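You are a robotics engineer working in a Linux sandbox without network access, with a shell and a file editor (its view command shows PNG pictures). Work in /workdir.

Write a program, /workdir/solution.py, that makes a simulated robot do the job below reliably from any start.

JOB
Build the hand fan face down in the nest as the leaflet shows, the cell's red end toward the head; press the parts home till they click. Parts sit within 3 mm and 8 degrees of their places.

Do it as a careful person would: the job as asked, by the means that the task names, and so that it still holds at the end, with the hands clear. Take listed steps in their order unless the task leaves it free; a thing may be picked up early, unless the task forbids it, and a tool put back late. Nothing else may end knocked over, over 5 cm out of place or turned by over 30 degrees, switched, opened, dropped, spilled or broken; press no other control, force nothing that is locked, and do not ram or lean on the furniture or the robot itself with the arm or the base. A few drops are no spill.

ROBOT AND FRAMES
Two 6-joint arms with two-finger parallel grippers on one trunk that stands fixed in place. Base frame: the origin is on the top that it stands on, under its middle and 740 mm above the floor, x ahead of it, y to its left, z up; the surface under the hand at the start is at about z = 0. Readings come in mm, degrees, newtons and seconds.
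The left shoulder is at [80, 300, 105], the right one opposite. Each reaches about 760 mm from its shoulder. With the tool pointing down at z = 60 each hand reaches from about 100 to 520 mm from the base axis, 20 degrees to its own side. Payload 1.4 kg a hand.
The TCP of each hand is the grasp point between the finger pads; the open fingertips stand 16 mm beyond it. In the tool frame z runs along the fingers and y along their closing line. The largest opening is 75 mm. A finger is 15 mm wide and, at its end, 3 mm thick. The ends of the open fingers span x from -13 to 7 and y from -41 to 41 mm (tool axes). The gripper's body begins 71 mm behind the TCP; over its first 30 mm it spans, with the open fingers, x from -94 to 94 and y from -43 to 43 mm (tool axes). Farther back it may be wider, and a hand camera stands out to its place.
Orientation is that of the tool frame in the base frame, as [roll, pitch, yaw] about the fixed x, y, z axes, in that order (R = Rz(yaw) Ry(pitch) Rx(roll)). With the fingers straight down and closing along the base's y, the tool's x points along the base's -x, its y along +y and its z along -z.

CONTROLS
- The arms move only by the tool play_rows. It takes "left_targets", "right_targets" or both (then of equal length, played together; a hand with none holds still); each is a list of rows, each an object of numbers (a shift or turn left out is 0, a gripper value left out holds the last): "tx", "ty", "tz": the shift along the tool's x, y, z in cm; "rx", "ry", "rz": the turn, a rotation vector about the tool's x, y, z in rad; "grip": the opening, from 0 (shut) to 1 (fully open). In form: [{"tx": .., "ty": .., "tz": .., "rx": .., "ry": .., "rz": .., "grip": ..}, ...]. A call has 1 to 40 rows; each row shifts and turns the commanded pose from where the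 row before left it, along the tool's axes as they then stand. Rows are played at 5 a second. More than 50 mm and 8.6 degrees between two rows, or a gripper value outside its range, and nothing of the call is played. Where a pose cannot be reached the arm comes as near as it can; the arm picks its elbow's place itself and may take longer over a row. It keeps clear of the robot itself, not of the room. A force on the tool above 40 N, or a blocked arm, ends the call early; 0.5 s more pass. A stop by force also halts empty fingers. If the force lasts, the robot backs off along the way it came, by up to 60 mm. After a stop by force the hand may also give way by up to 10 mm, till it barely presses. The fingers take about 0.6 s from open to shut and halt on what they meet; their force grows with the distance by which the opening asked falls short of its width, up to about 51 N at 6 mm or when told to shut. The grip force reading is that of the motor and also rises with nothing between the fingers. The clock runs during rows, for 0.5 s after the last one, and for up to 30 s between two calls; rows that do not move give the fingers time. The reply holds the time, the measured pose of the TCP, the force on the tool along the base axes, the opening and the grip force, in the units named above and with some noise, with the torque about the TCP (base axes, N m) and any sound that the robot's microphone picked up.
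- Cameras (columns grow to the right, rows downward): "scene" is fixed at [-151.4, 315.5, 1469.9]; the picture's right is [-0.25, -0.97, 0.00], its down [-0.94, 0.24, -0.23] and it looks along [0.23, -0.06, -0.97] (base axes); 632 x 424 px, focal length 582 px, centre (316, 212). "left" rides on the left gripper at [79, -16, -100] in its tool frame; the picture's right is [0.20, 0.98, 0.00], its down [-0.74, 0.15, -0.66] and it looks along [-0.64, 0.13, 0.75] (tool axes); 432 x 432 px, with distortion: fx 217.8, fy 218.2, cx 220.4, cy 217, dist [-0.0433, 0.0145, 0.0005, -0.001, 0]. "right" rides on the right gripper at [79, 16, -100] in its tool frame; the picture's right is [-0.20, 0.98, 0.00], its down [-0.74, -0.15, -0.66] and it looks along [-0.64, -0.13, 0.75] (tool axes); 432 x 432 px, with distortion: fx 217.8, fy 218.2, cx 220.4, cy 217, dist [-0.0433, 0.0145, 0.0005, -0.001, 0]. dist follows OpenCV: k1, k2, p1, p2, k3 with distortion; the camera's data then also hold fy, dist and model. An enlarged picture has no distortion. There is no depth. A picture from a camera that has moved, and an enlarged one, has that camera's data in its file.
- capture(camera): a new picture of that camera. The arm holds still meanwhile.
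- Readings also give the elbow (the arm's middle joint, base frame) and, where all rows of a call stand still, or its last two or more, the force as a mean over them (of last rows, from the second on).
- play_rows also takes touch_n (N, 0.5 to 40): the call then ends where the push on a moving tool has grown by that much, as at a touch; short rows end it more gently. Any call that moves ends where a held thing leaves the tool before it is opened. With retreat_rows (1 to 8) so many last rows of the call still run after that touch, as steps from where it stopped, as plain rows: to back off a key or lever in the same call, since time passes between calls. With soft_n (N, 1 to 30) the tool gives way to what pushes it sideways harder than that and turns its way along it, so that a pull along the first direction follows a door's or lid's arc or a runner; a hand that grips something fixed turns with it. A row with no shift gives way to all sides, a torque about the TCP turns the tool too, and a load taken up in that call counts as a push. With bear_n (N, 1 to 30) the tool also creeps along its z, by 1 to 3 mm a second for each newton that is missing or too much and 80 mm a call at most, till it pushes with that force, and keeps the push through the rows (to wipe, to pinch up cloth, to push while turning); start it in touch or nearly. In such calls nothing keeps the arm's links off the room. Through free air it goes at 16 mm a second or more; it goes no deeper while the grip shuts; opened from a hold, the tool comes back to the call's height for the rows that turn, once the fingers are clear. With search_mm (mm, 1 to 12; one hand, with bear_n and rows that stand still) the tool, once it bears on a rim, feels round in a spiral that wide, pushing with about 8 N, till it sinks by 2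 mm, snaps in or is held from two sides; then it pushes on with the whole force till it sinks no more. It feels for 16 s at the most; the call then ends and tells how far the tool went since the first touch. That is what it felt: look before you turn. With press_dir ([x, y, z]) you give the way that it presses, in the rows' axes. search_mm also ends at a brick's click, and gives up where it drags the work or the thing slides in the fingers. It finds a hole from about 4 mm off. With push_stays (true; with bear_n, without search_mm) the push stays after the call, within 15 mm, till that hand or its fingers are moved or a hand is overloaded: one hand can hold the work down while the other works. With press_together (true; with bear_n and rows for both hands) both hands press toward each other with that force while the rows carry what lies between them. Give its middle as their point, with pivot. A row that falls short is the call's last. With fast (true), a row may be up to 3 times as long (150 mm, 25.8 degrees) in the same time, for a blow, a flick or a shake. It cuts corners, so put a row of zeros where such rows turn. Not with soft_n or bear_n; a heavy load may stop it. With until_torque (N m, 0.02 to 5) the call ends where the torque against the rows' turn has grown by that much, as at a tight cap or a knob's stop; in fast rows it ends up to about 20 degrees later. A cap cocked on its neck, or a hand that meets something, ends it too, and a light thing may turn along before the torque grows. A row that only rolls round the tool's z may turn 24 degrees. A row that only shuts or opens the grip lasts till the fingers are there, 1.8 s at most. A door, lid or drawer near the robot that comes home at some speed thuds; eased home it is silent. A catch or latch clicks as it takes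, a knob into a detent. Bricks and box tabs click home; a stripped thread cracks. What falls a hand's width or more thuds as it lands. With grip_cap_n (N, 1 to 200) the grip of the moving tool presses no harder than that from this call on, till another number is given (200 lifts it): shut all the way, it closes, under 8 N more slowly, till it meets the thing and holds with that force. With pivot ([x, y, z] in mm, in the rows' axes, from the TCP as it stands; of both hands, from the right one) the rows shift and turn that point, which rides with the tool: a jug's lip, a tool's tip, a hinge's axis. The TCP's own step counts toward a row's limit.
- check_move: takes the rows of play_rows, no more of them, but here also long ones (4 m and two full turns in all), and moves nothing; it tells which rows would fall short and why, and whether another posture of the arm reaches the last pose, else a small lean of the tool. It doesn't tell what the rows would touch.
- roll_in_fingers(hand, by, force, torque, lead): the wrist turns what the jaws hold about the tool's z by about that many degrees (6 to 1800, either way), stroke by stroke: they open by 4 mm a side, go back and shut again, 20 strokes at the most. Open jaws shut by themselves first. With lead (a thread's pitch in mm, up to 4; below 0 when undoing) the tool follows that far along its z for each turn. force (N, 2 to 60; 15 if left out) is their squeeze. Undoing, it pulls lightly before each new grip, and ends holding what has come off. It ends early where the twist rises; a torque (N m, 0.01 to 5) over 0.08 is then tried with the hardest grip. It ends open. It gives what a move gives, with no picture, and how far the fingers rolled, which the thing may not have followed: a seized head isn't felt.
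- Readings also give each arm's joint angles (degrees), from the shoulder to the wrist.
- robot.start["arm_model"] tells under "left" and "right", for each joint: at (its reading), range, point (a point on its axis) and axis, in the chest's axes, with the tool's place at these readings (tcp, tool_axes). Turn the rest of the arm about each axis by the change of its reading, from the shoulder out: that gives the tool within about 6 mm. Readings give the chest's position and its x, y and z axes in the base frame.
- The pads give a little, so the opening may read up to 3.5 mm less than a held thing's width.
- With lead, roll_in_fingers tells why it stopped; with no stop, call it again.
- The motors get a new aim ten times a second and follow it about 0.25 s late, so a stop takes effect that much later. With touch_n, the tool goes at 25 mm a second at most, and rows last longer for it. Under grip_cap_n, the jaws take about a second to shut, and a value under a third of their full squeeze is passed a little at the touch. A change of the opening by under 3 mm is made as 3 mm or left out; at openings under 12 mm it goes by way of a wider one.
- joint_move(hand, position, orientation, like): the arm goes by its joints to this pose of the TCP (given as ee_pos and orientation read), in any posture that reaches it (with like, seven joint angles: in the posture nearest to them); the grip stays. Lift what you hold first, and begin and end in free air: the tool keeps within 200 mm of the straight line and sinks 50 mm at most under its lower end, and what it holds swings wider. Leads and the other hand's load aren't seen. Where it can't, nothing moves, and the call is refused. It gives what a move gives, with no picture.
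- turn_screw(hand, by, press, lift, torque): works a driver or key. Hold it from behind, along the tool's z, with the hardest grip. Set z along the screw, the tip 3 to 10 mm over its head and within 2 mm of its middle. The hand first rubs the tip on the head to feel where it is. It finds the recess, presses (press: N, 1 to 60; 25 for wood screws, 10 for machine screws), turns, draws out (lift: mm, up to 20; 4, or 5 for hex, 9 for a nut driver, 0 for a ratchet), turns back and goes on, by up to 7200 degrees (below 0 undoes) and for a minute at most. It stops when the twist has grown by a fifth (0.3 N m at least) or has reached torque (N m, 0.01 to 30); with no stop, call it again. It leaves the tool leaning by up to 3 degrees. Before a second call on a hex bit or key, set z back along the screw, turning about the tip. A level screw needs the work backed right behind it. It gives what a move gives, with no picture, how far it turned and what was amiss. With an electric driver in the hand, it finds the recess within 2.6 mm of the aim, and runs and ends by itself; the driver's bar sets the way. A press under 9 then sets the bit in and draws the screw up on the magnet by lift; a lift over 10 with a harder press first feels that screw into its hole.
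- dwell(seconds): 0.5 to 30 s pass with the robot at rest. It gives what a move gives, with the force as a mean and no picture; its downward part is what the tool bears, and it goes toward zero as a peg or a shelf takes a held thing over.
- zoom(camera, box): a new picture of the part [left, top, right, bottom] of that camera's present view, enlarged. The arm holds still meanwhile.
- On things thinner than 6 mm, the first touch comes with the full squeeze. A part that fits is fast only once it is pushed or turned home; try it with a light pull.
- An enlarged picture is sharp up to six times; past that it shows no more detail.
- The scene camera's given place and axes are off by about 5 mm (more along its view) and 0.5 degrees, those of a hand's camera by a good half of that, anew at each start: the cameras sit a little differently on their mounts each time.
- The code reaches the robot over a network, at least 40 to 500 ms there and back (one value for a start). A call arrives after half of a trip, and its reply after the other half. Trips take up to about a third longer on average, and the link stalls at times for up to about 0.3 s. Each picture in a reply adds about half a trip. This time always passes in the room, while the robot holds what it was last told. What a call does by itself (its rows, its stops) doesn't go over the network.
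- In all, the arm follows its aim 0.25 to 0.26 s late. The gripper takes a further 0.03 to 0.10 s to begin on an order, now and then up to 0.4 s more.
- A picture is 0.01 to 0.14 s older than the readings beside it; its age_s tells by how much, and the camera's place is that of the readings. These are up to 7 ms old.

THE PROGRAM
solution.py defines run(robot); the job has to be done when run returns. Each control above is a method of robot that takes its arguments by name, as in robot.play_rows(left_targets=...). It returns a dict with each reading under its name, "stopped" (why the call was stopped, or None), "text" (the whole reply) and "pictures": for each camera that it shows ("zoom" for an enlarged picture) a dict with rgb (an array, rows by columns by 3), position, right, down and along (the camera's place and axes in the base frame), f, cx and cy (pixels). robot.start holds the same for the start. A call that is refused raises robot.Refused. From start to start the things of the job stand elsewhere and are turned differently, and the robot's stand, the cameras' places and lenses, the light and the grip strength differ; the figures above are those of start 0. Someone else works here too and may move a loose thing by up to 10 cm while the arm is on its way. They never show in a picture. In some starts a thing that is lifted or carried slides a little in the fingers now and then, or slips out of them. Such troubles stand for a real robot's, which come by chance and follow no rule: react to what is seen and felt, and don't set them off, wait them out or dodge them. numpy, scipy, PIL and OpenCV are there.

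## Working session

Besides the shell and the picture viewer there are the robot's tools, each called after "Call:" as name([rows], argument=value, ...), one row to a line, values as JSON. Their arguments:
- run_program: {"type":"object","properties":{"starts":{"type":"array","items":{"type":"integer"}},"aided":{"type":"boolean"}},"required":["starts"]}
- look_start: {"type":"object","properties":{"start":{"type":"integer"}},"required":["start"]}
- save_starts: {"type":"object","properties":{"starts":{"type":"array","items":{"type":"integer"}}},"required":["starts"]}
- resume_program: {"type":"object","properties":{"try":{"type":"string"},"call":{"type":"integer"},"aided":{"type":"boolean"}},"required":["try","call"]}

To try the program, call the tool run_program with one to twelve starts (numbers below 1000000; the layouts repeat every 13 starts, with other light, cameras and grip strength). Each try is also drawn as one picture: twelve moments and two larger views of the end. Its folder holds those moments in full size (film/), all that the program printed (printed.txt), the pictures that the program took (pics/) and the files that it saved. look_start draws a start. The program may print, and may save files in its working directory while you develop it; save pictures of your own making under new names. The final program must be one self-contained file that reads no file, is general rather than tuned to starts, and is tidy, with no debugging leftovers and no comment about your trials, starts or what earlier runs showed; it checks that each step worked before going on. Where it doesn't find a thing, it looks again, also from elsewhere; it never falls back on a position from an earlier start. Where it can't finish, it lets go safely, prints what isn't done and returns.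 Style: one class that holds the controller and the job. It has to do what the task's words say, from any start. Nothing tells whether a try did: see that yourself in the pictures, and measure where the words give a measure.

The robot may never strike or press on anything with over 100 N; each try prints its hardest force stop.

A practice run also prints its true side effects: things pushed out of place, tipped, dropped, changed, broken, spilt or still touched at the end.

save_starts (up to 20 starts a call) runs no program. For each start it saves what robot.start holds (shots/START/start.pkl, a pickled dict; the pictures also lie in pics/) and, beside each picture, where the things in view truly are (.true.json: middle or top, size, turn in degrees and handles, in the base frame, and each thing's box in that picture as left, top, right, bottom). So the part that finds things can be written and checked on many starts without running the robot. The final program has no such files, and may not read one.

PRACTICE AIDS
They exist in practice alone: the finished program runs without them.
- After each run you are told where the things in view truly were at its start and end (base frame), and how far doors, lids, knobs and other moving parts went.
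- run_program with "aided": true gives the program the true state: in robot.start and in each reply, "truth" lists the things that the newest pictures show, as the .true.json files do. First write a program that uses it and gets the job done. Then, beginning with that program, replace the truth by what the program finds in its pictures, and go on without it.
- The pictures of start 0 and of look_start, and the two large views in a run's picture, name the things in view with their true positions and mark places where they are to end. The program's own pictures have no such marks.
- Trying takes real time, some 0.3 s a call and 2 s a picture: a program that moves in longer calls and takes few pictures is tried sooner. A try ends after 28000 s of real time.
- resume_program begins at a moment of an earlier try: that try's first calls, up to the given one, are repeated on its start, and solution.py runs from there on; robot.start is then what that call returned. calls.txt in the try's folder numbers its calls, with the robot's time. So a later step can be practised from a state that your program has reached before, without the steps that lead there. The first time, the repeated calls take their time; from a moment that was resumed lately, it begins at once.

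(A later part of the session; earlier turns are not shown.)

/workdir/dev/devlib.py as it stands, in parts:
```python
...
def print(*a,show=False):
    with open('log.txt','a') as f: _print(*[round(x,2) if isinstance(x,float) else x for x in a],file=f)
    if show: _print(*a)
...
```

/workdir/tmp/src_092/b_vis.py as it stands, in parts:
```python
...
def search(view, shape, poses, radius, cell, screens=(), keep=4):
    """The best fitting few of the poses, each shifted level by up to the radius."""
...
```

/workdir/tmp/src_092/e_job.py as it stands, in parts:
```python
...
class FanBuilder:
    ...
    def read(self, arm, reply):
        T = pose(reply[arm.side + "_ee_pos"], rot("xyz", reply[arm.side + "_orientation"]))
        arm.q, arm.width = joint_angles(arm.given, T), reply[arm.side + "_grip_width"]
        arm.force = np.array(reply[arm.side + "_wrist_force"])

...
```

View /workdir/tmp/m.png

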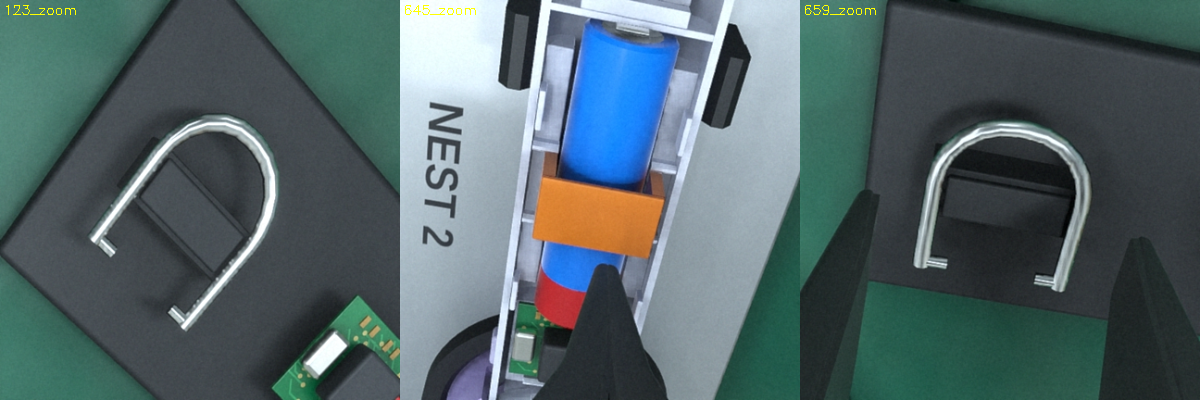

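```bash
cd /workdir && cat src/d_arm.py | sed -n 1,181p; grep -n "def " src/e_job.py
```

```text
# ---------------------------------------------------------------- the arms

SHOULDER = (20.0, 105.0)
LINKS = np.array([264.0, 252.25, 74.0])
ELBOW_SET = 13.76
WRIST_TO_TCP = np.array([44.0, 0.0, 166.3])
LIMITS = np.array([(-148, 148), (-88, 118), (22, 175), (-88, 88), (-88, 88), (-118, 118)], float)
FRICTION = np.array([0.21, 0.55, 0.5, 0.31, 0.41, 0.37])
BACKLASH = np.array([0.15, 0, 0, 0.05, 0.05, 0])
STIFFNESS = np.array([80, 80, 80, 10, 10, 10]) * 1000 * (np.pi / 180) ** 2


def arm_chain(build, q):
    """Shoulder, elbow, wrist pitch joint and wrist centre for the joint angles q.

    The build tells where the arm stands and how the tool sits on its flange."""
    pitch = np.radians([q[1], q[1] + q[2] - ELBOW_SET, q[1] + q[2] + q[3]])
    out = np.cumsum([SHOULDER[0], *LINKS * np.sin(pitch)])
    up = np.cumsum([SHOULDER[1], *LINKS * np.cos(pitch)])
    return apply(build.stand, np.array([out * np.cos(np.radians(q[0])), out * np.sin(np.radians(q[0])), up]).T)


def tool_pose(build, q):
    a = np.radians(q)
    R = build.stand[:3, :3] @ turn([0, 0, a[0]]) @ turn([0, a[1:4].sum(), 0]) @ turn([a[4], 0, 0]) @ turn([0, 0, a[5]])
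    return pose(arm_chain(build, q)[-1] + R @ WRIST_TO_TCP, R) @ build.flange


def joint_angles(build, T):
    """Joint angles for a tool pose; out of reach they leave LIMITS."""
    T = inv(build.stand) @ T @ inv(build.flange)
    x, y, z = T[:3, 3] - T[:3, :3] @ WRIST_TO_TCP
    swing = np.arctan2(y, x)
    M = turn([0, 0, -swing]) @ T[:3, :3]
    pitch = np.arctan2(M[0, 2], M[2, 2]) % (2 * np.pi)
    out, up = np.hypot(x, y) - SHOULDER[0] - LINKS[2] * np.sin(pitch), z - SHOULDER[1] - LINKS[2] * np.cos(pitch)
    a, b = LINKS[:2]
    bend = np.arccos(min(max((out ** 2 + up ** 2 - a ** 2 - b ** 2) / (2 * a * b), -1), 1))
    bend = max(bend, np.radians(LIMITS[2, 0] - 4 - ELBOW_SET))
    shoulder = np.arctan2(out, up) - np.arctan2(b * np.sin(bend), a + b * np.cos(bend))
    elbow = bend + np.radians(ELBOW_SET)
    return np.degrees([swing, shoulder, elbow, pitch - shoulder - elbow, -np.arcsin(min(max(M[1, 2], -1), 1)),
                       np.arctan2(M[1, 0], M[1, 1])])


def jacobian(build, q, point):
    """How a point that rides with the tool moves for a degree of each joint."""
    local = apply(inv(tool_pose(build, q)), point)
    return np.array([apply(tool_pose(build, q + d), local) - point for d in np.eye(6) / 100]).T * 100


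def room_in_joints(arm, q):
    """How far the readings at the true joint angles q are from their limits."""
    reading = q - arm.errors
    return min((reading - LIMITS[:, 0]).min(), (LIMITS[:, 1] - reading).min())


def straight(A, B, step, turn_step=6.0):
    """Poses from A (left out) to B along a straight line."""
    d = offset(A, B)
    n = int(max(np.linalg.norm(d[:3]) / step, np.degrees(np.linalg.norm(d[3:])) / turn_step)) + 1
    return [nudged(A, d * k / n) for k in range(1, n + 1)]


def grid(xs, ys, zs):
    return np.stack(np.meshgrid(xs, ys, zs), -1).reshape(-1, 3)


def finger_points():
    """Points on one finger, with its inner face at y = 0."""
    points = []
    for d in (0, 1.5, 3, 5, 7, 9, 12, 15, 19, 23, 28, 34, 41, 50, 58, 67, 76):
        back, inner, outer = (np.interp(d, FINGER[:, 0], FINGER[:, k]) for k in (1, 2, 3))
        back = min(back, -6.3 - 0.94 * d)
        points.append(grid(np.linspace(back, 6.5, 9 + (d > 8) * 5), np.linspace(inner, outer, 3), [TIP - d]))
    return np.vstack(points)


FINGER_POINTS = finger_points()
BALL = unit(np.array([p for p in grid(*[(-1, -0.4, 0.4, 1)] * 3) if np.abs(p).max() == 1]))
HAND_POINTS = np.vstack([grid([20, 40, 58, 79, 100], [-36, -12, 12, 36], [-84, -125]),
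                         *[BALL * 38 + [-44, 0, z] for z in (-125, -166)]])
BODY_POINTS = grid(np.linspace(-94, 8, 8), np.linspace(-1, 1, 9), [-60, -95])


def both_fingers(width, every=1):
    points = FINGER_POINTS[::every] + [0, width / 2, 0]
    return np.vstack([points, points * [1, -1, 1]])


def arm_points(build, q, T, width):
    """Points on the hand's body, the wrist and the forearm."""
    _, elbow, pitch_joint, wrist = arm_chain(build, q)
    outward = np.cross(pitch_joint - wrist, [np.sin(np.radians(q[0])), -np.cos(np.radians(q[0])), 0]) / LINKS[2]
    balls = [wrist + 45 * outward, pitch_joint, *[pitch_joint + (elbow - pitch_joint) * s for s in (0.25, 0.5)]]
    body = BODY_POINTS * [1, max(45, width / 2 + 28), 1]
    return np.vstack([apply(T, HAND_POINTS), apply(T, body), *[BALL * 42 + p for p in balls]])


def room_from_arm(arm, reading, points):
    """How far points are from the limit that the robot keeps round an arm's foot and upper arm."""
    foot = np.linalg.norm((np.abs(points - [*arm.base, 42]) - [7, 76, 0]).clip(0), axis=1) - 33.5
    shoulder, elbow = arm_chain(arm.given, reading)[:2]
    share = ((points - shoulder) @ (elbow - shoulder) / LINKS[0] ** 2).clip(0, 1)
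    return np.minimum(foot, np.linalg.norm(points - shoulder - share[:, None] * (elbow - shoulder), axis=1) - 47)


def room_from_self(arm, q, width):
    """How far the hand and its camera are from that limit of their own arm, which goes by the readings."""
    body = grid([-94, -64, -35, -6], [-44, 0, 44], [-65, -95])
    points = np.vstack([both_fingers(width, 4), body, [77.5, -16 * arm.outward, -115]])
    room = room_from_arm(arm, q - arm.errors, apply(tool_pose(arm.given, q - arm.errors), points))
    return min(room[:-1].min(), room[-1] - 17)


# ---------------------------------------------------------------- the bench as a map of heights

MAP_CORNER, MAP_SIZE = np.array([-300, -850]), (1000, 1700)
MAT_CELL = 4
TALL = 400.0


def cells(points):
    """Map rows and columns of points."""
    index = np.clip(np.rint(points[..., :2] - MAP_CORNER).astype(int), 0, np.array(MAP_SIZE) - 1)
    return index[..., 0], index[..., 1]


def round_kernel(radius):
    return cv2.getStructuringElement(cv2.MORPH_ELLIPSE, (2 * radius + 1,) * 2)


def paint_heights(heights, shape, T):
    corners = apply(T, shape.V)[shape.F[shape.normal @ T[2, :3] > 0.02]]
    layer = np.full_like(heights, -1)
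    tops = corners[..., 2].max(1)
    pixels = np.rint((corners[..., :2] - MAP_CORNER)[..., ::-1] * 8).astype(np.int32)
    for k in np.argsort(tops):
        cv2.fillConvexPoly(layer, pixels[k], float(tops[k]), cv2.LINE_8, 3)
    np.maximum(heights, layer, out=heights)


def headroom(heights, points):
    return (points[:, 2] - heights[cells(points)]).min()


def landed(view, part, T, heights):
    """The pose T moved along the line of sight till the part lies on what is under it."""
    below = cv2.erode(heights.clip(0), round_kernel(1))
    poses = [at_height(view, part, T, T[2, 3] + lift) for lift in np.arange(-8, 8.1, 0.25)]
    return min(poses, key=lambda P: abs(headroom(below, apply(P, part.shape.V))) + abs(P[2, 3] - T[2, 3]) / 10)


def widened(heights):
    """The map as it is and with everything on it widened, by margin."""
    maps = {0: heights, 1: cv2.dilate(heights, round_kernel(1)), 3: cv2.dilate(heights, round_kernel(3))}
    for narrow, wide in ((3, 6), (6, 12), (12, 21)):
        maps[wide] = cv2.dilate(maps[narrow], round_kernel(3), iterations=(wide - narrow) // 3)
    return maps


def mat_points():
    x, y = np.meshgrid(*[np.arange(0, n, MAT_CELL) + c for n, c in zip(MAP_SIZE, MAP_CORNER)], indexing="ij")
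    return np.stack([x, y, 0 * x], -1)


def behind_mat(mat, paper, least):
    """Heights beyond the last green seen in each lane: there the cartons stand, and the leaflet that leans back."""
    patches, _ = ndimage.label(ndimage.binary_opening(mat, np.ones((2, 3))))
    mat = (np.bincount(patches.ravel())[patches] > 400) & (patches > 0)
    rows = np.arange(len(mat))[:, None]
    bulky = ndimage.grey_opening(~mat & (rows * MAT_CELL > least - MAP_CORNER[0]), 110 // MAT_CELL)
    last = ((mat & ~np.logical_or.accumulate(bulky)) * rows).max(0)
    last = ndimage.grey_opening(ndimage.grey_closing(last, 80 // MAT_CELL), 130 // MAT_CELL)
    strip = np.take_along_axis(paper, np.minimum(last + np.arange(1, 6)[:, None], len(mat) - 1), 0).sum(0) > 0
    leaflet = ndimage.binary_erosion(ndimage.binary_opening(ndimage.binary_closing(strip, np.ones(5)), np.ones(60)),
                                     np.ones(9))
    depth = np.arange(MAP_SIZE[0])[:, None] - np.maximum(last * MAT_CELL, least - MAP_CORNER[0]).repeat(MAT_CELL)
    return np.where(depth > 0, np.where(leaflet.repeat(MAT_CELL), np.minimum(15 + 2.8 * depth, TALL), TALL), -1)
9:    def __init__(self, robot):
23:    def new_arm(self, side):
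38:    def read(self, arm, reply):
43:    def joints(self, arm):
47:    def hand(self, arm):
51:    def play(self, arm, rows, **options):
64:    def listen(self, reply):
70:    def command(self, arm, aims, still=0):
85:    def rebase(self, arm, lead):
89:    def follow(self, arm, path):
101:    def slide(self, arm, T, step=15):
104:    def settle(self, arm, T, point=(0, 0, TIP), within=(0.6, 0.3, 0.3, 0.5), tries=8):
126:    def dipped(self, arm, q, depth):
131:    def bear(self, arm, T, point, force):
138:    def relax(self, arm, strain=0):
143:    def stand(self, arm, row, **options):
149:    def grip(self, arm, width, force=200):
154:    def remap(self, without=(), also=()):
164:    def standing(self, without=()):
169:    def finger_room(self, T, width, margin):
172:    def other(self, arm):
175:    def room_beside(self, arm, points):
182:    def body_room(self, arm, q, T, width, margin):
191:    def airy(self, arm, q, margin):
200:    def eased(self, arm, T):
204:    def swing(self, arm, a, b):
215:    def clear_swing(self, arm, a, b, margin):
218:    def rise(self, arm, *poses):
222:    def way_out(self, arm, T, height, margin):
234:    def detour(self, arm, a, b, margin):
254:    def route(self, arm, goal, margin):
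269:    def post(self, arm, bearing, radius, height, lean=0):
273:    def bearing(self, arm, point):
276:    def reach(self, arm, goal):
293:    def back_off(self, arm):
299:    def travel(self, arm, goal):
303:    def park(self, arm):
309:    def zoom(self, camera, centre, half):
315:    def look(self, arm, point=None, radius=None):
330:    def overhead(self, point=None, radius=None):
342:    def note_mat(self, view, reach):
355:    def spot_nest(self, view, look, step):
371:    def seek_nest(self):
382:    def measure_mount(self, arm):
406:    def views_of(self, arm, points, lowest, tries):
419:    def viewpoints(self, arm, count):
430:    def calibrate(self, arm):
454:    def solve_errors(self):
461:        def adopt(x):
468:        def misses(x):
479:    def get_ready(self):
```

```bash
cd /workdir && sed -n 36,200p src/e_job.py; grep -h -A14 "plan wire loop" runs/091_start104/printed.txt runs/089_start91/printed.txt | cut -c1-190
```

```text
    # ------------------------------------------------------------ moving

    def read(self, arm, reply):
        T = pose(reply[arm.side + "_ee_pos"], rot("xyz", reply[arm.side + "_orientation"]))
        arm.q, arm.width = joint_angles(arm.given, T), reply[arm.side + "_grip_width"]
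        arm.force = np.array(reply[arm.side + "_wrist_force"])

    def joints(self, arm):
        """True joint angles."""
        return arm.q + arm.play + arm.errors

    def hand(self, arm):
        """True pose of the tool."""
        return tool_pose(arm.build, self.joints(arm))

    def play(self, arm, rows, **options):
        reply = self.robot.play_rows(**{arm.side + "_targets": rows}, **options)
        self.read(arm, reply)
        self.heard(reply) #D
        self.listen(reply)
        if arm.load and (arm.width < arm.load.width / 2 or "left the tool" in reply["text"]):
            part, T = arm.load.part, self.hand(arm) @ arm.load.pose
            arm.lead = np.zeros(6)
            self.forget(part, apply(T, part.middle), T)
            self.let_go(arm, arm.width + 8, 25)
            raise RuntimeError("the %s slipped out of the fingers" % part.name)
        return reply

    def listen(self, reply):
        """Counts the catches that take and those that let go again."""
        for line in reply["text"].splitlines():
            if line.startswith("heard"):
                self.clicks += line.count("snap") + line.count("click") - line.count("pop")

    def command(self, arm, aims, still=0):
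        """Plays joint aims (as the motors read them) as rows. The present aim lies arm.lead ahead of the reading."""
        poses = [tool_pose(arm.given, arm.q + arm.lead)]
        for q in aims:
            poses += straight(poses[-1], tool_pose(arm.given, q), 45, 8.3)
        steps = [np.r_[D[:3, 3] / 10, rotvec(D)].tolist() for A, B in zip(poses, poses[1:]) for D in [inv(A) @ B]]
        rows = [dict(zip(("tx", "ty", "tz", "rx", "ry", "rz"), step)) for step in steps] + [{}] * still
        for first in range(0, len(rows), 40):
            reply = self.play(arm, rows[first:first + 40])
            if reply["stopped"] or "out of reach" in reply["text"]:
                arm.lead = np.zeros(6)
                return False
        arm.lead = aims[-1] - arm.q
        return True

    def rebase(self, arm, lead):
        """Puts all that the aim is ahead by, beyond the given lead, down to sag: later aims then make up for it."""
        arm.sag, arm.lead = arm.sag + arm.lead - lead, lead

    def follow(self, arm, path):
        """Moves through true joint angles in free air, each joint led by as much as its friction holds it back."""
        aims, lead, before = [], np.zeros(6), self.joints(arm)
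        for q in path:
            step, before = q - before, q
            lead = np.clip(lead + step * 8, -FRICTION, FRICTION)
            arm.play = np.where(np.abs(step) > 0.02, -BACKLASH * np.sign(step), arm.play)
            aims.append(q - arm.errors - arm.play + lead)
        done = self.command(arm, aims, still=1)
        self.rebase(arm, lead * done)
        return done

    def slide(self, arm, T, step=15):
        return self.follow(arm, [joint_angles(arm.build, P) for P in straight(self.hand(arm), T, step)])

    def settle(self, arm, T, point=(0, 0, TIP), within=(0.6, 0.3, 0.3, 0.5), tries=8):
        """Brings a point of the tool to where it is at T, using only the joints that move it most finely.

        within: how far off it may stay (mm) for the shoulder and two wrist joints, and (degrees) for the roll."""
        fine = [1, 3, 4, 5]
        for _ in range(tries):
            q, hand = self.joints(arm), self.hand(arm)
            J = jacobian(arm.build, q, apply(hand, point))[:, fine]
            roll = np.degrees(rotvec(inv(hand) @ T)[2])
            roll *= abs(roll) > within[3]
            step = np.linalg.solve(J[:, :3], apply(T, point) - apply(hand, point) - roll * J[:, 3])
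            step = np.append(step * (np.abs(step) * np.linalg.norm(J[:, :3], axis=0) > within[:3]), roll)
            print("      settle", apply(T, point) - apply(hand, point), step) #D
            if not step.any():
                return True
            aim = np.zeros(6)
            aim[fine] = 0.85 * step
            lead = FRICTION * np.sign(aim)
            self.command(arm, [arm.q + aim + lead], still=1)
            self.rebase(arm, lead)
        return False

    def dipped(self, arm, q, depth):
        """Joint angles at which the shoulder alone has brought the fingertips lower by the depth."""
        slope = jacobian(arm.build, q, apply(tool_pose(arm.build, q), [0, 0, TIP]))[2, 1]
        return q - np.eye(6)[1] * depth / slope

    def bear(self, arm, T, point, force):
        """Pushes down at a point that rides with the tool: the soft joints are aimed beyond the pose T."""
        q, start = joint_angles(arm.build, T), arm.q + arm.lead
        give = -force * jacobian(arm.build, q, apply(T, point))[2] / STIFFNESS
        aim = q - arm.errors - arm.play + give + np.clip(give, -FRICTION, FRICTION)
        return self.command(arm, np.linspace(start, aim, 2 + int(np.abs(aim - start).max() / 1.2))[1:], still=2)

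    def relax(self, arm, strain=0):
        """Takes the push off, leaving the tool where it is. The strain is what passed for sag since the touch."""
        self.rebase(arm, arm.lead + strain)
        self.command(arm, np.linspace(arm.q + arm.lead, arm.q, 4)[1:], still=1)

    def stand(self, arm, row, **options):
        """Plays a row that leaves the aim as it is, and reads where the tool has come to rest."""
        aim = arm.q + arm.lead
        self.play(arm, [row], **options)
        arm.lead = aim - arm.q

    def grip(self, arm, width, force=200):
        self.stand(arm, {"grip": float(np.clip(width / 75, 0, 1))}, grip_cap_n=force)

    # ------------------------------------------------------------ keeping clear

    def remap(self, without=(), also=()):
        """Maps the heights of all that is known."""
        heights = np.float32(behind_mat(self.mat, self.paper, 415))
        paint_heights(heights, self.mast, np.eye(4))
        self.no_mat = cv2.dilate(np.uint8(heights > 0), round_kernel(6))
        foot = solid([box(-36, 36, -100, 100, 0, 0.3), box(-24, 24, -80, 80, 0, 20), disc(36, 0, 70)])
        for shape, T in [*[(foot, pose([*arm.base, 0])) for arm in self.arms], *self.standing(without), *also]:
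            paint_heights(heights, shape, T)
        self.maps = widened(heights)

    def standing(self, without=()):
        """Shapes and poses of the assembly and the loose things."""
        loose = [(self.things[name].shape, T) for name, T in self.places.items() if name not in without]
        return loose + [(self.assembly, self.nest)] * (self.nest is not None and "nest" not in without)

    def finger_room(self, T, width, margin):
        return headroom(self.maps[margin], apply(T, both_fingers(width)))

    def other(self, arm):
        return next(other for other in self.arms if other is not arm)

    def room_beside(self, arm, points):
        """How far points are from the other arm, which is parked unless its bulk is noted."""
        other = self.other(arm)
        if other.bulk is None:
            return room_from_arm(other, other.rest, points).min()
        return min(room_from_arm(other, other.q, points).min(), other.bulk.query(points)[0].min() - 12)

    def body_room(self, arm, q, T, width, margin):
        """Room above the mapped things and beside the other arm; the robot's own limit goes by the readings."""
        points, both = arm_points(arm.build, q, T, width), both_fingers(width, 4)
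        beside = self.room_beside(arm, np.vstack([points, apply(T, both)]))
        if beside < 35:
            as_read = apply(tool_pose(arm.given, q - arm.errors), both)
            beside = min(beside, room_from_arm(self.other(arm), self.other(arm).rest, as_read).min())
        return min(headroom(self.maps[margin], points), beside - margin / 2)

    def airy(self, arm, q, margin):
        """Whether the arm and what it holds are clear of everything by the margin."""
        T, gap = tool_pose(arm.build, q), min(margin, 10)
        if room_in_joints(arm, q) < 1 or room_from_self(arm, q, arm.width) < 3 + gap / 2:
            return False
        if min(self.body_room(arm, q, T, arm.width, margin), self.finger_room(T, arm.width, margin)) < gap:
            return False
        return arm.load is None or headroom(self.maps[margin], apply(T @ arm.load.pose, arm.load.part.shape.V)) > gap

    def eased(self, arm, T):
```

```bash
cd /workdir && for r in runs/089_* runs/091_* runs/062_* runs/055_*; do python3 - "$r" <<'E'
import sys,re
r=sys.argv[1];L=open(r+'/printed.txt').read().splitlines()
ped=[l.strip() for l in L if 'pedestal' in l and 'wire loop' in l]
best=max([float(re.search(r"'wire loop', ([\d.]+)",l).group(1)) for l in ped],default=0)
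for i,l in enumerate(L):
    if 'plan wire loop' in l:
        seg=L[i:i+40];s=[x for x in seg if 'sight' in x][:1];g=[x for x in seg if ' grip ' in x][:1];h=[x for x in seg if 'in hand' in x][:1]
        f=lambda x:re.sub(r'\s+',' ',re.sub(r'(\.\d)\d+',r'\1',x[0])) if x else ''
        print(r[5:],best,l.split('loop')[1],f(s),'|',f(g),'|',f(h)[:45])
E
done | cut -c1-250; grep -n "def upright" -A3 src/*.py; grep -n "def wire" -A8 src/a_geo.py
```

```text
src/a_geo.py:59:def upright(T):
src/a_geo.py-60-    return T[2, 2] > 0.7
src/a_geo.py-61-
src/a_geo.py-62-
131:def wire(path):
132-    """A hair-thin mesh along a level path."""
133-    path = np.array(path, float)
134-    side = np.cross(unit(np.gradient(path, axis=0)), [0, 0, 1])
135-    a = np.arange(4)[:, None] * np.pi / 2
136-    return loft([p + 0.1 * (np.cos(a) * s + np.sin(a) * [0, 0, 1]) for p, s in zip(path, side)])
137-
138-
139-def moved(mesh, T):
```

```bash
cd /workdir && ls runs/089_start91 | head -50 | tr '\n' ' '; wc runs/089_start91/printed.txt; head -c 600 runs/089_start91/printed.txt; grep -n "open(" dev/sm.py dev/devlib.py
```

```text
calls.txt cp_0073_ready.pk cp_0162_surveyed.pk cp_0178_over_front_housing.pk cp_0204_built_front_housing.pk cp_0218_over_cooler_tile.pk cp_0239_built_cooler_tile.pk cp_0243_trouble.pk cp_0267_over_heat_sink.pk cp_0297_built_heat_sink.pk cp_0334_over_motor.pk cp_0361_built_motor.pk cp_0376_over_rotor.pk cp_0406_built_rotor.pk cp_0419_over_frame.pk cp_0451_built_frame.pk cp_0465_over_driver_board.pk cp_0503_built_driver_board.pk cp_0515_over_cell.pk cp_0555_built_cell.pk cp_0597_over_cell_clamp.pk cp_0621_built_cell_clamp.pk cp_0637_over_wire_loop.pk cp_0678_built_wire_loop.pk cp_0718_over_back_shell.pk cp_0754_built_back_shell.pk cp_0768_trouble.pk cp_0796_over_grille.pk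 cp_0814_built_grille.pk cp_0827_over_trim_ring.pk cp_0852_built_trim_ring.pk film film.png log.txt my ov pics printed.txt solution.py 1 2 9 runs/089_start91/printed.txt
13 built
dev/sm.py:4:    L=[l.rstrip() for l in open(d+'/log.txt') if 'settle' not in l]
dev/devlib.py:9:    json.dump(dict(f=view.f,cx=view.c[0]+.5,cy=view.c[1]+.5,cam=view.T)|extra,open(f'my/{name}.json','w'),default=lambda x:x.tolist())
dev/devlib.py:12:    j=json.load(open(f'/workdir/shots/{start_no()%13}/pics/000_scene.true.json'));return {NAMES.get(t['name'],t['name']):t for t in j['things']}
dev/devlib.py:15:    with open('log.txt','a') as f: _print(*[round(x,2) if isinstance(x,float) else x for x in a],file=f)
dev/devlib.py:39:    pickle.dump((self.robot.n,d,self.robot.start),open('cp_%04d_%s.pk'%(self.robot.n,name.replace(' ','_')),'wb'));print('== checkpoint',self.robot.n,name,'t %.0f cpu %.0f'%(time.time()-T0,time.process_time()))
dev/devlib.py:50:    n,d,start=pickle.load(open(path,'rb'));R=Counted(robot,n);R.start=start;J=FanBuilder(R);J.__dict__.update(d)
```

```bash
cd /workdir && for r in runs/089_* runs/091_* runs/062_* runs/055_*; do python3 - "$r" <<'E'
import sys,re
r=sys.argv[1];L=[l for l in open(r+'/log.txt').read().splitlines() if 'settle' not in l]
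ped=[l.strip() for l in L if 'pedestal' in l and 'wire loop' in l]
best=max([float(re.search(r"'wire loop', ([\d.]+)",l).group(1)) for l in ped],default=0)
for i,l in enumerate(L):
    if 'plan wire loop' in l:
        seg=L[i:i+25];s=[x for x in seg if 'sight' in x][:1];g=[x for x in seg if '  grip ' in x][:1];h=[x for x in seg if 'in hand' in x][:1]
        f=lambda x:re.sub(r'\s+',' ',re.sub(r'(\.\d)\d+',r'\1',x[0])) if x else ''
        print(r[5:].replace('start',''),best,l.split('loop')[1],f(s).split(']')[-1],'|',f(g)[:38],'|',f(h).split(']')[0][8:])
E
done | cut -c1-200
```

```text
089_85 0.71  left direct 0.72 15  0.6 r 160.0 free z 1.1 |  grip 27.5 28.6 off [ 0.4 -0.0 -0.1] [ |  [-0.1 0.0 -0.0 -0.4 0.8 1.6
089_86 0.74  left direct 0.72 15  0.7 r 166.4 free z 1.0 |  grip 27.4 28.6 off [-0.1 -0.2 -0.0] [ |  [-0.2 -0.0 -0.0 -0.2 0.5 -0.0
089_87 0.71  left direct 0.95 0  0.7 r 168.4 free z 0.4 |  grip 27.1 28.6 off [ 0.1 -0.4 -0.1] [ |  [ 0.1 -0.2 0.0 -0.6 0.1 0.4
089_88 0.75  left direct 0.65 15  0.7 r 155.0 free z 0.8 |  grip 27.4 28.6 off [-0.0 0.1 0.0] [-0 |  [-0.4 -0.0 -0.0 -0.2 0.6 -0.0
089_89 0.75  left direct 0.2 15  0.6 r 130.0 free z 0.8 |  grip 27.3 28.6 off [ 0.5 -0.4 -0.1] [ |  [-0.0 -0.0 -0.0 -0.0 0.2 -0.1
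089_90 0.73  left direct 0.72 15  0.7 r 146.7 free z 1.0 |  grip 27.5 28.6 off [-0.0 -0.3 -0.0] [ |  [-0.2 -0.2 0.0 -0.2 0.3 -0.2
089_91 0.74  left direct 0.37 0  0.7 r 120.1 free z -1.8 |  grip 27.4 28.6 off [-0.0 -0.5 -0.3] [ |  [-0.2 -0.0 0.0 -0.1 -0.1 -0.1
089_92 0.74  right direct 0.67 15  0.7 r 280.7 free z 0.7 |  grip 27.3 28.6 off [ 0.3 0.8 -0.2] [  |  [-0.0 -0.0 -0.0 0.1 0.1 -0.7
089_93 0.76  left direct 0.46 15  0.7 r 133.2 free z 1.0 |  grip 27.4 28.6 off [-0.1 -0.2 0.1] [- |  [-0.3 -0.0 -0.0 -0.0 0.7 -0.2
089_94 0.75  right direct 0.87 0  0.7 r 242.6 free z 0.6 |  grip 27.2 28.6 off [-0.0 0.8 0.5] [0. |  [-0.3 -0.0 -0.0 0.0 -0.0 -0.5
089_95 0.74  left direct 0.93 0  0.7 r 235.3 free z 0.4 |  grip 27.3 28.6 off [-0.5 -0.2 0.2] [- |  [-0.2 -0.1 0.0 -0.2 -0.0 0.1
089_96 0.72  left direct 0.93 0  0.7 r 214.2 free z 0.5 |  grip 27.2 28.6 off [0.2 0.2 0.0] [1.0 |  [ 0.7 -0.0 0.0 -0.1 0.5 -0.0
091_101 0.73  left direct 0.66 15  0.7 r 155.0 free z 0.8 |  grip 27.3 28.6 off [ 0.1 0.2 -0.0] [  |  [-0.2 -0.0 -0.0 -0.1 0.6 -0.3
091_104 0.75  left direct 0.35 0  0.7 r 120.4 free z 0.3 |  grip 27.4 28.6 off [-0.1 -0.2 -0.0] [ |  [-0.9 -0.0 -0.1 -0.4 -0.3 1.2
062_61 0.71  left direct 0.95 0  0.7 r 168.2 free z -1.7 |  grip 27.2 28.6 off [-0.0 0.0 -0.0] [  |  [ 0.2 -0.1 0.0 -0.3 0.3 0.5 
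062_62 0.75  left direct 0.66 15  0.7 r 154.9 free z 0.8 |  grip 27.4 28.6 off [ 0.1 -0.1 -0.0] [ |  [-0.4 -0.0 -0.0 -0.2 0.8 -0.1
062_63 0.77  left direct 0.21 15  0.7 r 129.8 free z 0.8 |  grip 27.4 28.6 off [0.2 0. 0.1] [0.1  |  [-0.0 -0.1 0.0 -0.1 0.4 -0.2 
062_65 0.75  left direct 0.36 0  0.7 r 120.2 free z -1.5 |  grip 27.3 28.6 off [-0.1 -0.4 -0.0] [ |  [ 0.2 -0.1 0.0 -0.3 -0.1 0.1
062_66 0.7  right direct 0.67 15  0.6 r 281.5 free z 0.9 |  grip 27.4 28.6 off [-0.6 -0.1 0.0] [- |  [-0.0 -0.0 -0.0 0.1 -0.1 -0.9 
062_67 0.76  left direct 0.46 15  0.7 r 133.2 free z 0.9 |  grip 27.5 28.6 off [ 0.1 0.0 -0.0] [- |  [-0.6 0.0 -0.0 -0.0 0.7 -0.2
062_68 0.75  right direct 0.87 0  0.7 r 243.0 free z 0.4 |  grip 27.4 28.6 off [0.0 0.4 0.0] [-0. |  [-0.4 0.0 -0.0 0.1 -0.2 -0.8
062_69 0.73  left direct 0.93 0  0.7 r 235.4 free z 0.5 |  grip 27.2 28.6 off [-0.0 -0.0 0.1] [- |  [ 0.3 -0.1 0.0 -0.2 -0.0 -0.3
062_70 0.71  left direct 0.93 0  0.6 r 213.5 free z 0.5 |  grip 27.3 28.6 off [ 0.5 0.2 -0.0] [  |  [-0.7 -0.1 -0.0 -0.2 -0.4 0.4
062_71 0.7  left direct 0.94 0  0.7 r 202.7 free z 0.3 |  grip 27.2 28.6 off [ 0.2 -0.1 0.1] [- |  [-0.7 -0.0 -0.0 -0.0 0.0 0.1
062_72 0.75  left direct 0.72 15  0.7 r 160.5 free z 1.0 |  grip 27.4 28.6 off [ 0.0 -0.5 -0.0] [ |  [ 0.1 -0.0 -0.0 -0.4 0.1 1.2 
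055_49 0.73  left direct 0.96 0  0.7 r 169.2 free z -1.9 |  grip 27.4 28.6 off [-0.1 -0.0 -0.2] [ |  [ 0.3 0.0 -0. 0.2 0.0 -1.0
055_50 0.76  left direct 0.22 15  0.6 r 128.6 free z 1.0 |  grip 27.4 28.6 off [ 0.6 0.1 -0.0] [  |  [-0.4 -0. -0.0 -0.0 0.3 -0.1
055_51 0.73  left direct 0.72 15  0.6 r 141.8 free z 1.1 |  grip 27.3 28.6 off [ 0.4 0.2 -0.3] [  |  [-0.1 -0.1 0.0 -0.2 0.2 -0.1
055_53 0.75  right direct 0.67 15  0.7 r 280.3 free z 0.8 |  grip 27.4 28.6 off [-0.1 0.4 -0.1] [- |  [-0.3 -0.1 -0.1 0.0 0.1 -0.8
055_54 0.74  left direct 0.7 15  0.6 r 142.8 free z 0.8 |  grip 27.4 28.6 off [ 0.1 -0.1 -0.1] [ |  [ 0.1 -0. -0.0 -0.0 0.6 -0.4
055_55 0.75  right direct 0.87 0  0.7 r 240.3 free z -1.8 |  grip 27.4 28.6 off [0.2 0.1 0.2] [0.0 |  [-0.5 0.0 -0. 0.1 -0.0 -1. 
055_56 0.72  left direct 0.93 0  0.7 r 235.4 free z 0.6 |  grip 27.2 28.6 off [0.1 0.1 0.1] [0.2 |  [-0.0 -0.0 -0.0 -0.0 -0.0 -0.1 
055_57 0.72  left direct 0.93 0  0.7 r 216.6 free z 0.5 |  grip 27.4 28.6 off [0.2 0.2 0.2] [0.1 |  [ 0.0 -0.1 0.0 -0.2 0.1 0.1
055_58 0.74  left direct 0.94 0  0.7 r 205.3 free z 0.3 |  grip 27.2 28.6 off [0.3 0.1 1.0] [0.3 |  [ 0.2 -0.0 0.0 -0.1 0.2 -0.0
055_59 0.73  left direct 0.73 15  0.6 r 155.1 free z 3.3 |  grip 27.3 28.6 off [-0.1 -0.3 -0.2] [ |  [ 0.2 -0.0 -0.0 -0.5 0.1 1.9 
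055_60 0.75  left direct 0.79 0  0.7 r 167.5 free z 0.4 |  grip 27.3 28.6 off [-0.0 -0.1 0.0] [- |  [-0.6 -0.0 -0.0 -0.1 -0.1 -0.0
```

```bash
cd /workdir && for r in 091_start104 089_start91 062_start65; do grep -A22 "plan wire loop" runs/$r/log.txt | cut -c1-150 | head -20; echo; done; cat tmp/t10.py; cat tmp/ed.py
```

```text
plan wire loop left direct 0.35 0
  sight [ 0.47  0.62 -0.06 -0.09 -0.08 -0.35] 0.73 r 120.42 free z 0.33
      settle [0.66 1.74 0.28] [-0.   -0.   -0.53  0.  ]
      settle [ 0.48 -0.09 -0.49] [ 0.   -0.18  0.    0.  ]
      settle [ 0.29 -0.   -0.39] [ 0. -0.  0.  0.]
      settle [0.1  0.21 0.03] [-0. -0. -0.  0.]
  grip 27.4 28.6 off [-0.11 -0.2  -0.03] [-0.32 -0.   -1.57]
  in hand [-0.98 -0.03 -0.1  -0.45 -0.36  1.27] 0.67 47.8 0.67 47.8 
== checkpoint 695 over wire loop t 1120 cpu 93
  in hand [-0.04 -0.06 -0.01 -0.11 -0.08  0.1 ] 0.51 28.49 0.45 23.4 
  nest [ 0.36 -0.1  -0.11 -0.05  0.04  0.07] 0.52
  work [-0.21  0.   -0.03 -0.    0.    0.  ] 0.46
  in hand [ 0.08 -0.06  0.07 -0.06 -0.05 -0.02] 0.57 35.58 0.47 26.98 
  nest [ 0.43 -0.44 -0.01 -0.07  0.02  0.06] 0.53
  work [-0.07  0.1  -0.02 -0.    0.01 -0.04] 0.44
      settle [-1.04 -0.39  0.95] [-0.49  0.27  0.28  0.  ]
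      settle [-0.62  0.17 -0.29] [ 0.    0.09  0.   -0.  ]
      settle [-0.71 -0.01 -0.3 ] [ 0.    0.08  0.12 -0.  ]
      settle [-0.15  0.54 -0.28] [ 0.    0.   -0.12 -0.  ]
      settle [-0.53 -0.65  0.55] [-0.    0.09  0.26 -0.  ]

plan wire loop left direct 0.37 0
  sight [ 0.06  1.23 -0.23  0.04 -0.09 -0.4 ] 0.73 r 120.12 free z -1.8
      settle [ 0.29  0.52 -0.43] [ 0. -0. -0.  0.]
      settle [ 1.18 -0.89 -0.63] [ 0.19 -0.31  0.31  0.  ]
      settle [-0.07  1.19 -0.2 ] [ 0.21 -0.   -0.38  0.  ]
      settle [ 0.36 -0.93 -0.06] [-0.  -0.   0.3  0. ]
      settle [-0.06  0.92  0.08] [ 0.   -0.   -0.29  0.  ]
      settle [-0.18 -0.99 -0.53] [ 0.24 -0.    0.31  0.  ]
  grip 27.4 28.6 off [-0.02 -0.5  -0.36] [-0.22 -0.39 -0.15]
  in hand [-0.2  -0.08  0.01 -0.19 -0.13 -0.13] 0.7 47.24 0.7 47.24 
== checkpoint 637 over wire loop t 1459 cpu 78
  in hand [-0.08 -0.06 -0.04 -0.09 -0.04  0.03] 0.47 23.72 0.46 23.03 
  nest [ 0.39 -0.47 -0.1  -0.07 -0.02  0.06] 0.48
  work [-0.04  0.2  -0.01 -0.    0.01 -0.07] 0.39
  in hand [ 0.07 -0.06  0.07 -0.06 -0.03 -0.06] 0.6 36.97 0.47 23.87 
  nest [ 0.45 -0.16  0.29 -0.05 -0.02  0.02] 0.48
  work [-0.06  0.17 -0.02 -0.    0.01  0.12] 0.39
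      settle [-1.21 -1.32  0.52] [-0.    0.12  0.56  0.  ]
      settle [0.17 0.43 0.37] [-0.    0.08 -0.15  0.  ]
      settle [-0.16 -0.77  0.53] [-0.    0.    0.24  0.  ]

plan wire loop left direct 0.36 0
  sight [ 0.58  0.48 -0.21 -0.   -0.14 -0.24] 0.73 r 120.26 free z -1.57
      settle [0.73 1.09 0.8 ] [-0.   -0.   -0.33  0.  ]
      settle [ 0.11 -0.41  0.18] [-0.  0.  0.  0.]
      settle [-0.35  1.17  0.03] [ 0.    0.   -0.38 -0.  ]
      settle [-0.37 -1.02 -0.39] [0.17 0.   0.31 0.  ]
      settle [0.55 0.93 0.86] [-0.47  0.   -0.28  0.  ]
      settle [-0.57 -0.54 -0.49] [0.28 0.   0.   0.  ]
      settle [0.06 0.32 0.08] [-0. -0. -0.  0.]
  grip 27.3 28.6 off [-0.15 -0.43 -0.08] [-0.04 -0.43 -0.08]
  in hand [ 0.2  -0.12  0.08 -0.3  -0.11  0.19] 0.7 49.69 0.7 49.69 
== checkpoint 649 over wire loop t 1222 cpu 108
  in hand [ 0.02 -0.01  0.02 -0.02 -0.07  0.03] 0.56 33.58 0.54 31.37 
  nest [ 0.92  0.    0.02 -0.07 -0.02  0.23] 0.49
  work [-0.    0.16 -0.01 -0.    0.01 -0.01] 0.39
  in hand [-0.07 -0.03 -0.04 -0.06 -0.01  0.05] 0.54 31.07 0.41 18.38 
  nest [ 0.44 -0.4   0.05 -0.03 -0.01  0.04] 0.49
  work [-0.14  0.16 -0.03 -0.    0.01 -0.04] 0.39
      settle [-3.89 -1.37 -0.51] [ 0.71  0.41  1.02 -0.  ]
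      settle [0.   0.25 1.6 ] [-1.01  0.27 -0.   -0.  ]

exec(open('/workdir/tmp/t8.py').read().split("if __name__")[0])
import contextlib
J=off(glob.glob('runs/091_start101/cp_*over_cell_clamp.pk')[0]);arm=[a for a in J.arms if a.side=='left'][0];load=arm.load;part=load.part
J.keep=J.drawn=lambda *a,**k:None
P='runs/090_start101/pics/%d_zoom.png';arm.load=None
seat=J.nest@load.seat
J.forget(part,apply(seat,part.middle)+[6,0,0],seat);J.remap()
def cropped(n):
    j=json.load(open((P%n)[:-4]+'.json'));v=rawview(J,arm,P%n,0)
    def look(a,p,r):
        c=project(v,np.array(p));h=r*pixels_per_mm(v,np.array(p))*1.1;s=216/h
        M=np.array([[s,0,216-s*c[0]],[0,s,216-s*c[1]]]);im=cv2.warpAffine(v.rgb,M,(432,432),flags=cv2.INTER_CUBIC)
        w=as_view(dict(rgb=im,f=v.f*s,cx=216+s*(v.c[0]-c[0])+.5,cy=216+s*(v.c[1]-c[1])+.5),v.T);w.screens=v.screens;return w
    J.look=look;return v
for n in (741,753,761,770):
    v=cropped(n);J.places.pop(part.name,None);J.remap()
    print(n,'unscreened',unscreened(v, part.near + grid([-30, 30], [-30, 30], [-15])).all());J.scan_heap(arm,part)
def sub(f,a,b):
    f='/workdir/src/'+f;s=open(f).read();assert s.count(a)==1,(f,a,s.count(a));open(f,'w').write(s.replace(a,b))
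def between(f,a,b,new):
    f='/workdir/src/'+f;s=open(f).read();assert s.count(a)==1,(f,a,s.count(a));i=s.index(a);j=s.index(b,i+1) if b else len(s);open(f,'w').write(s[:i]+new+s[j:])
```

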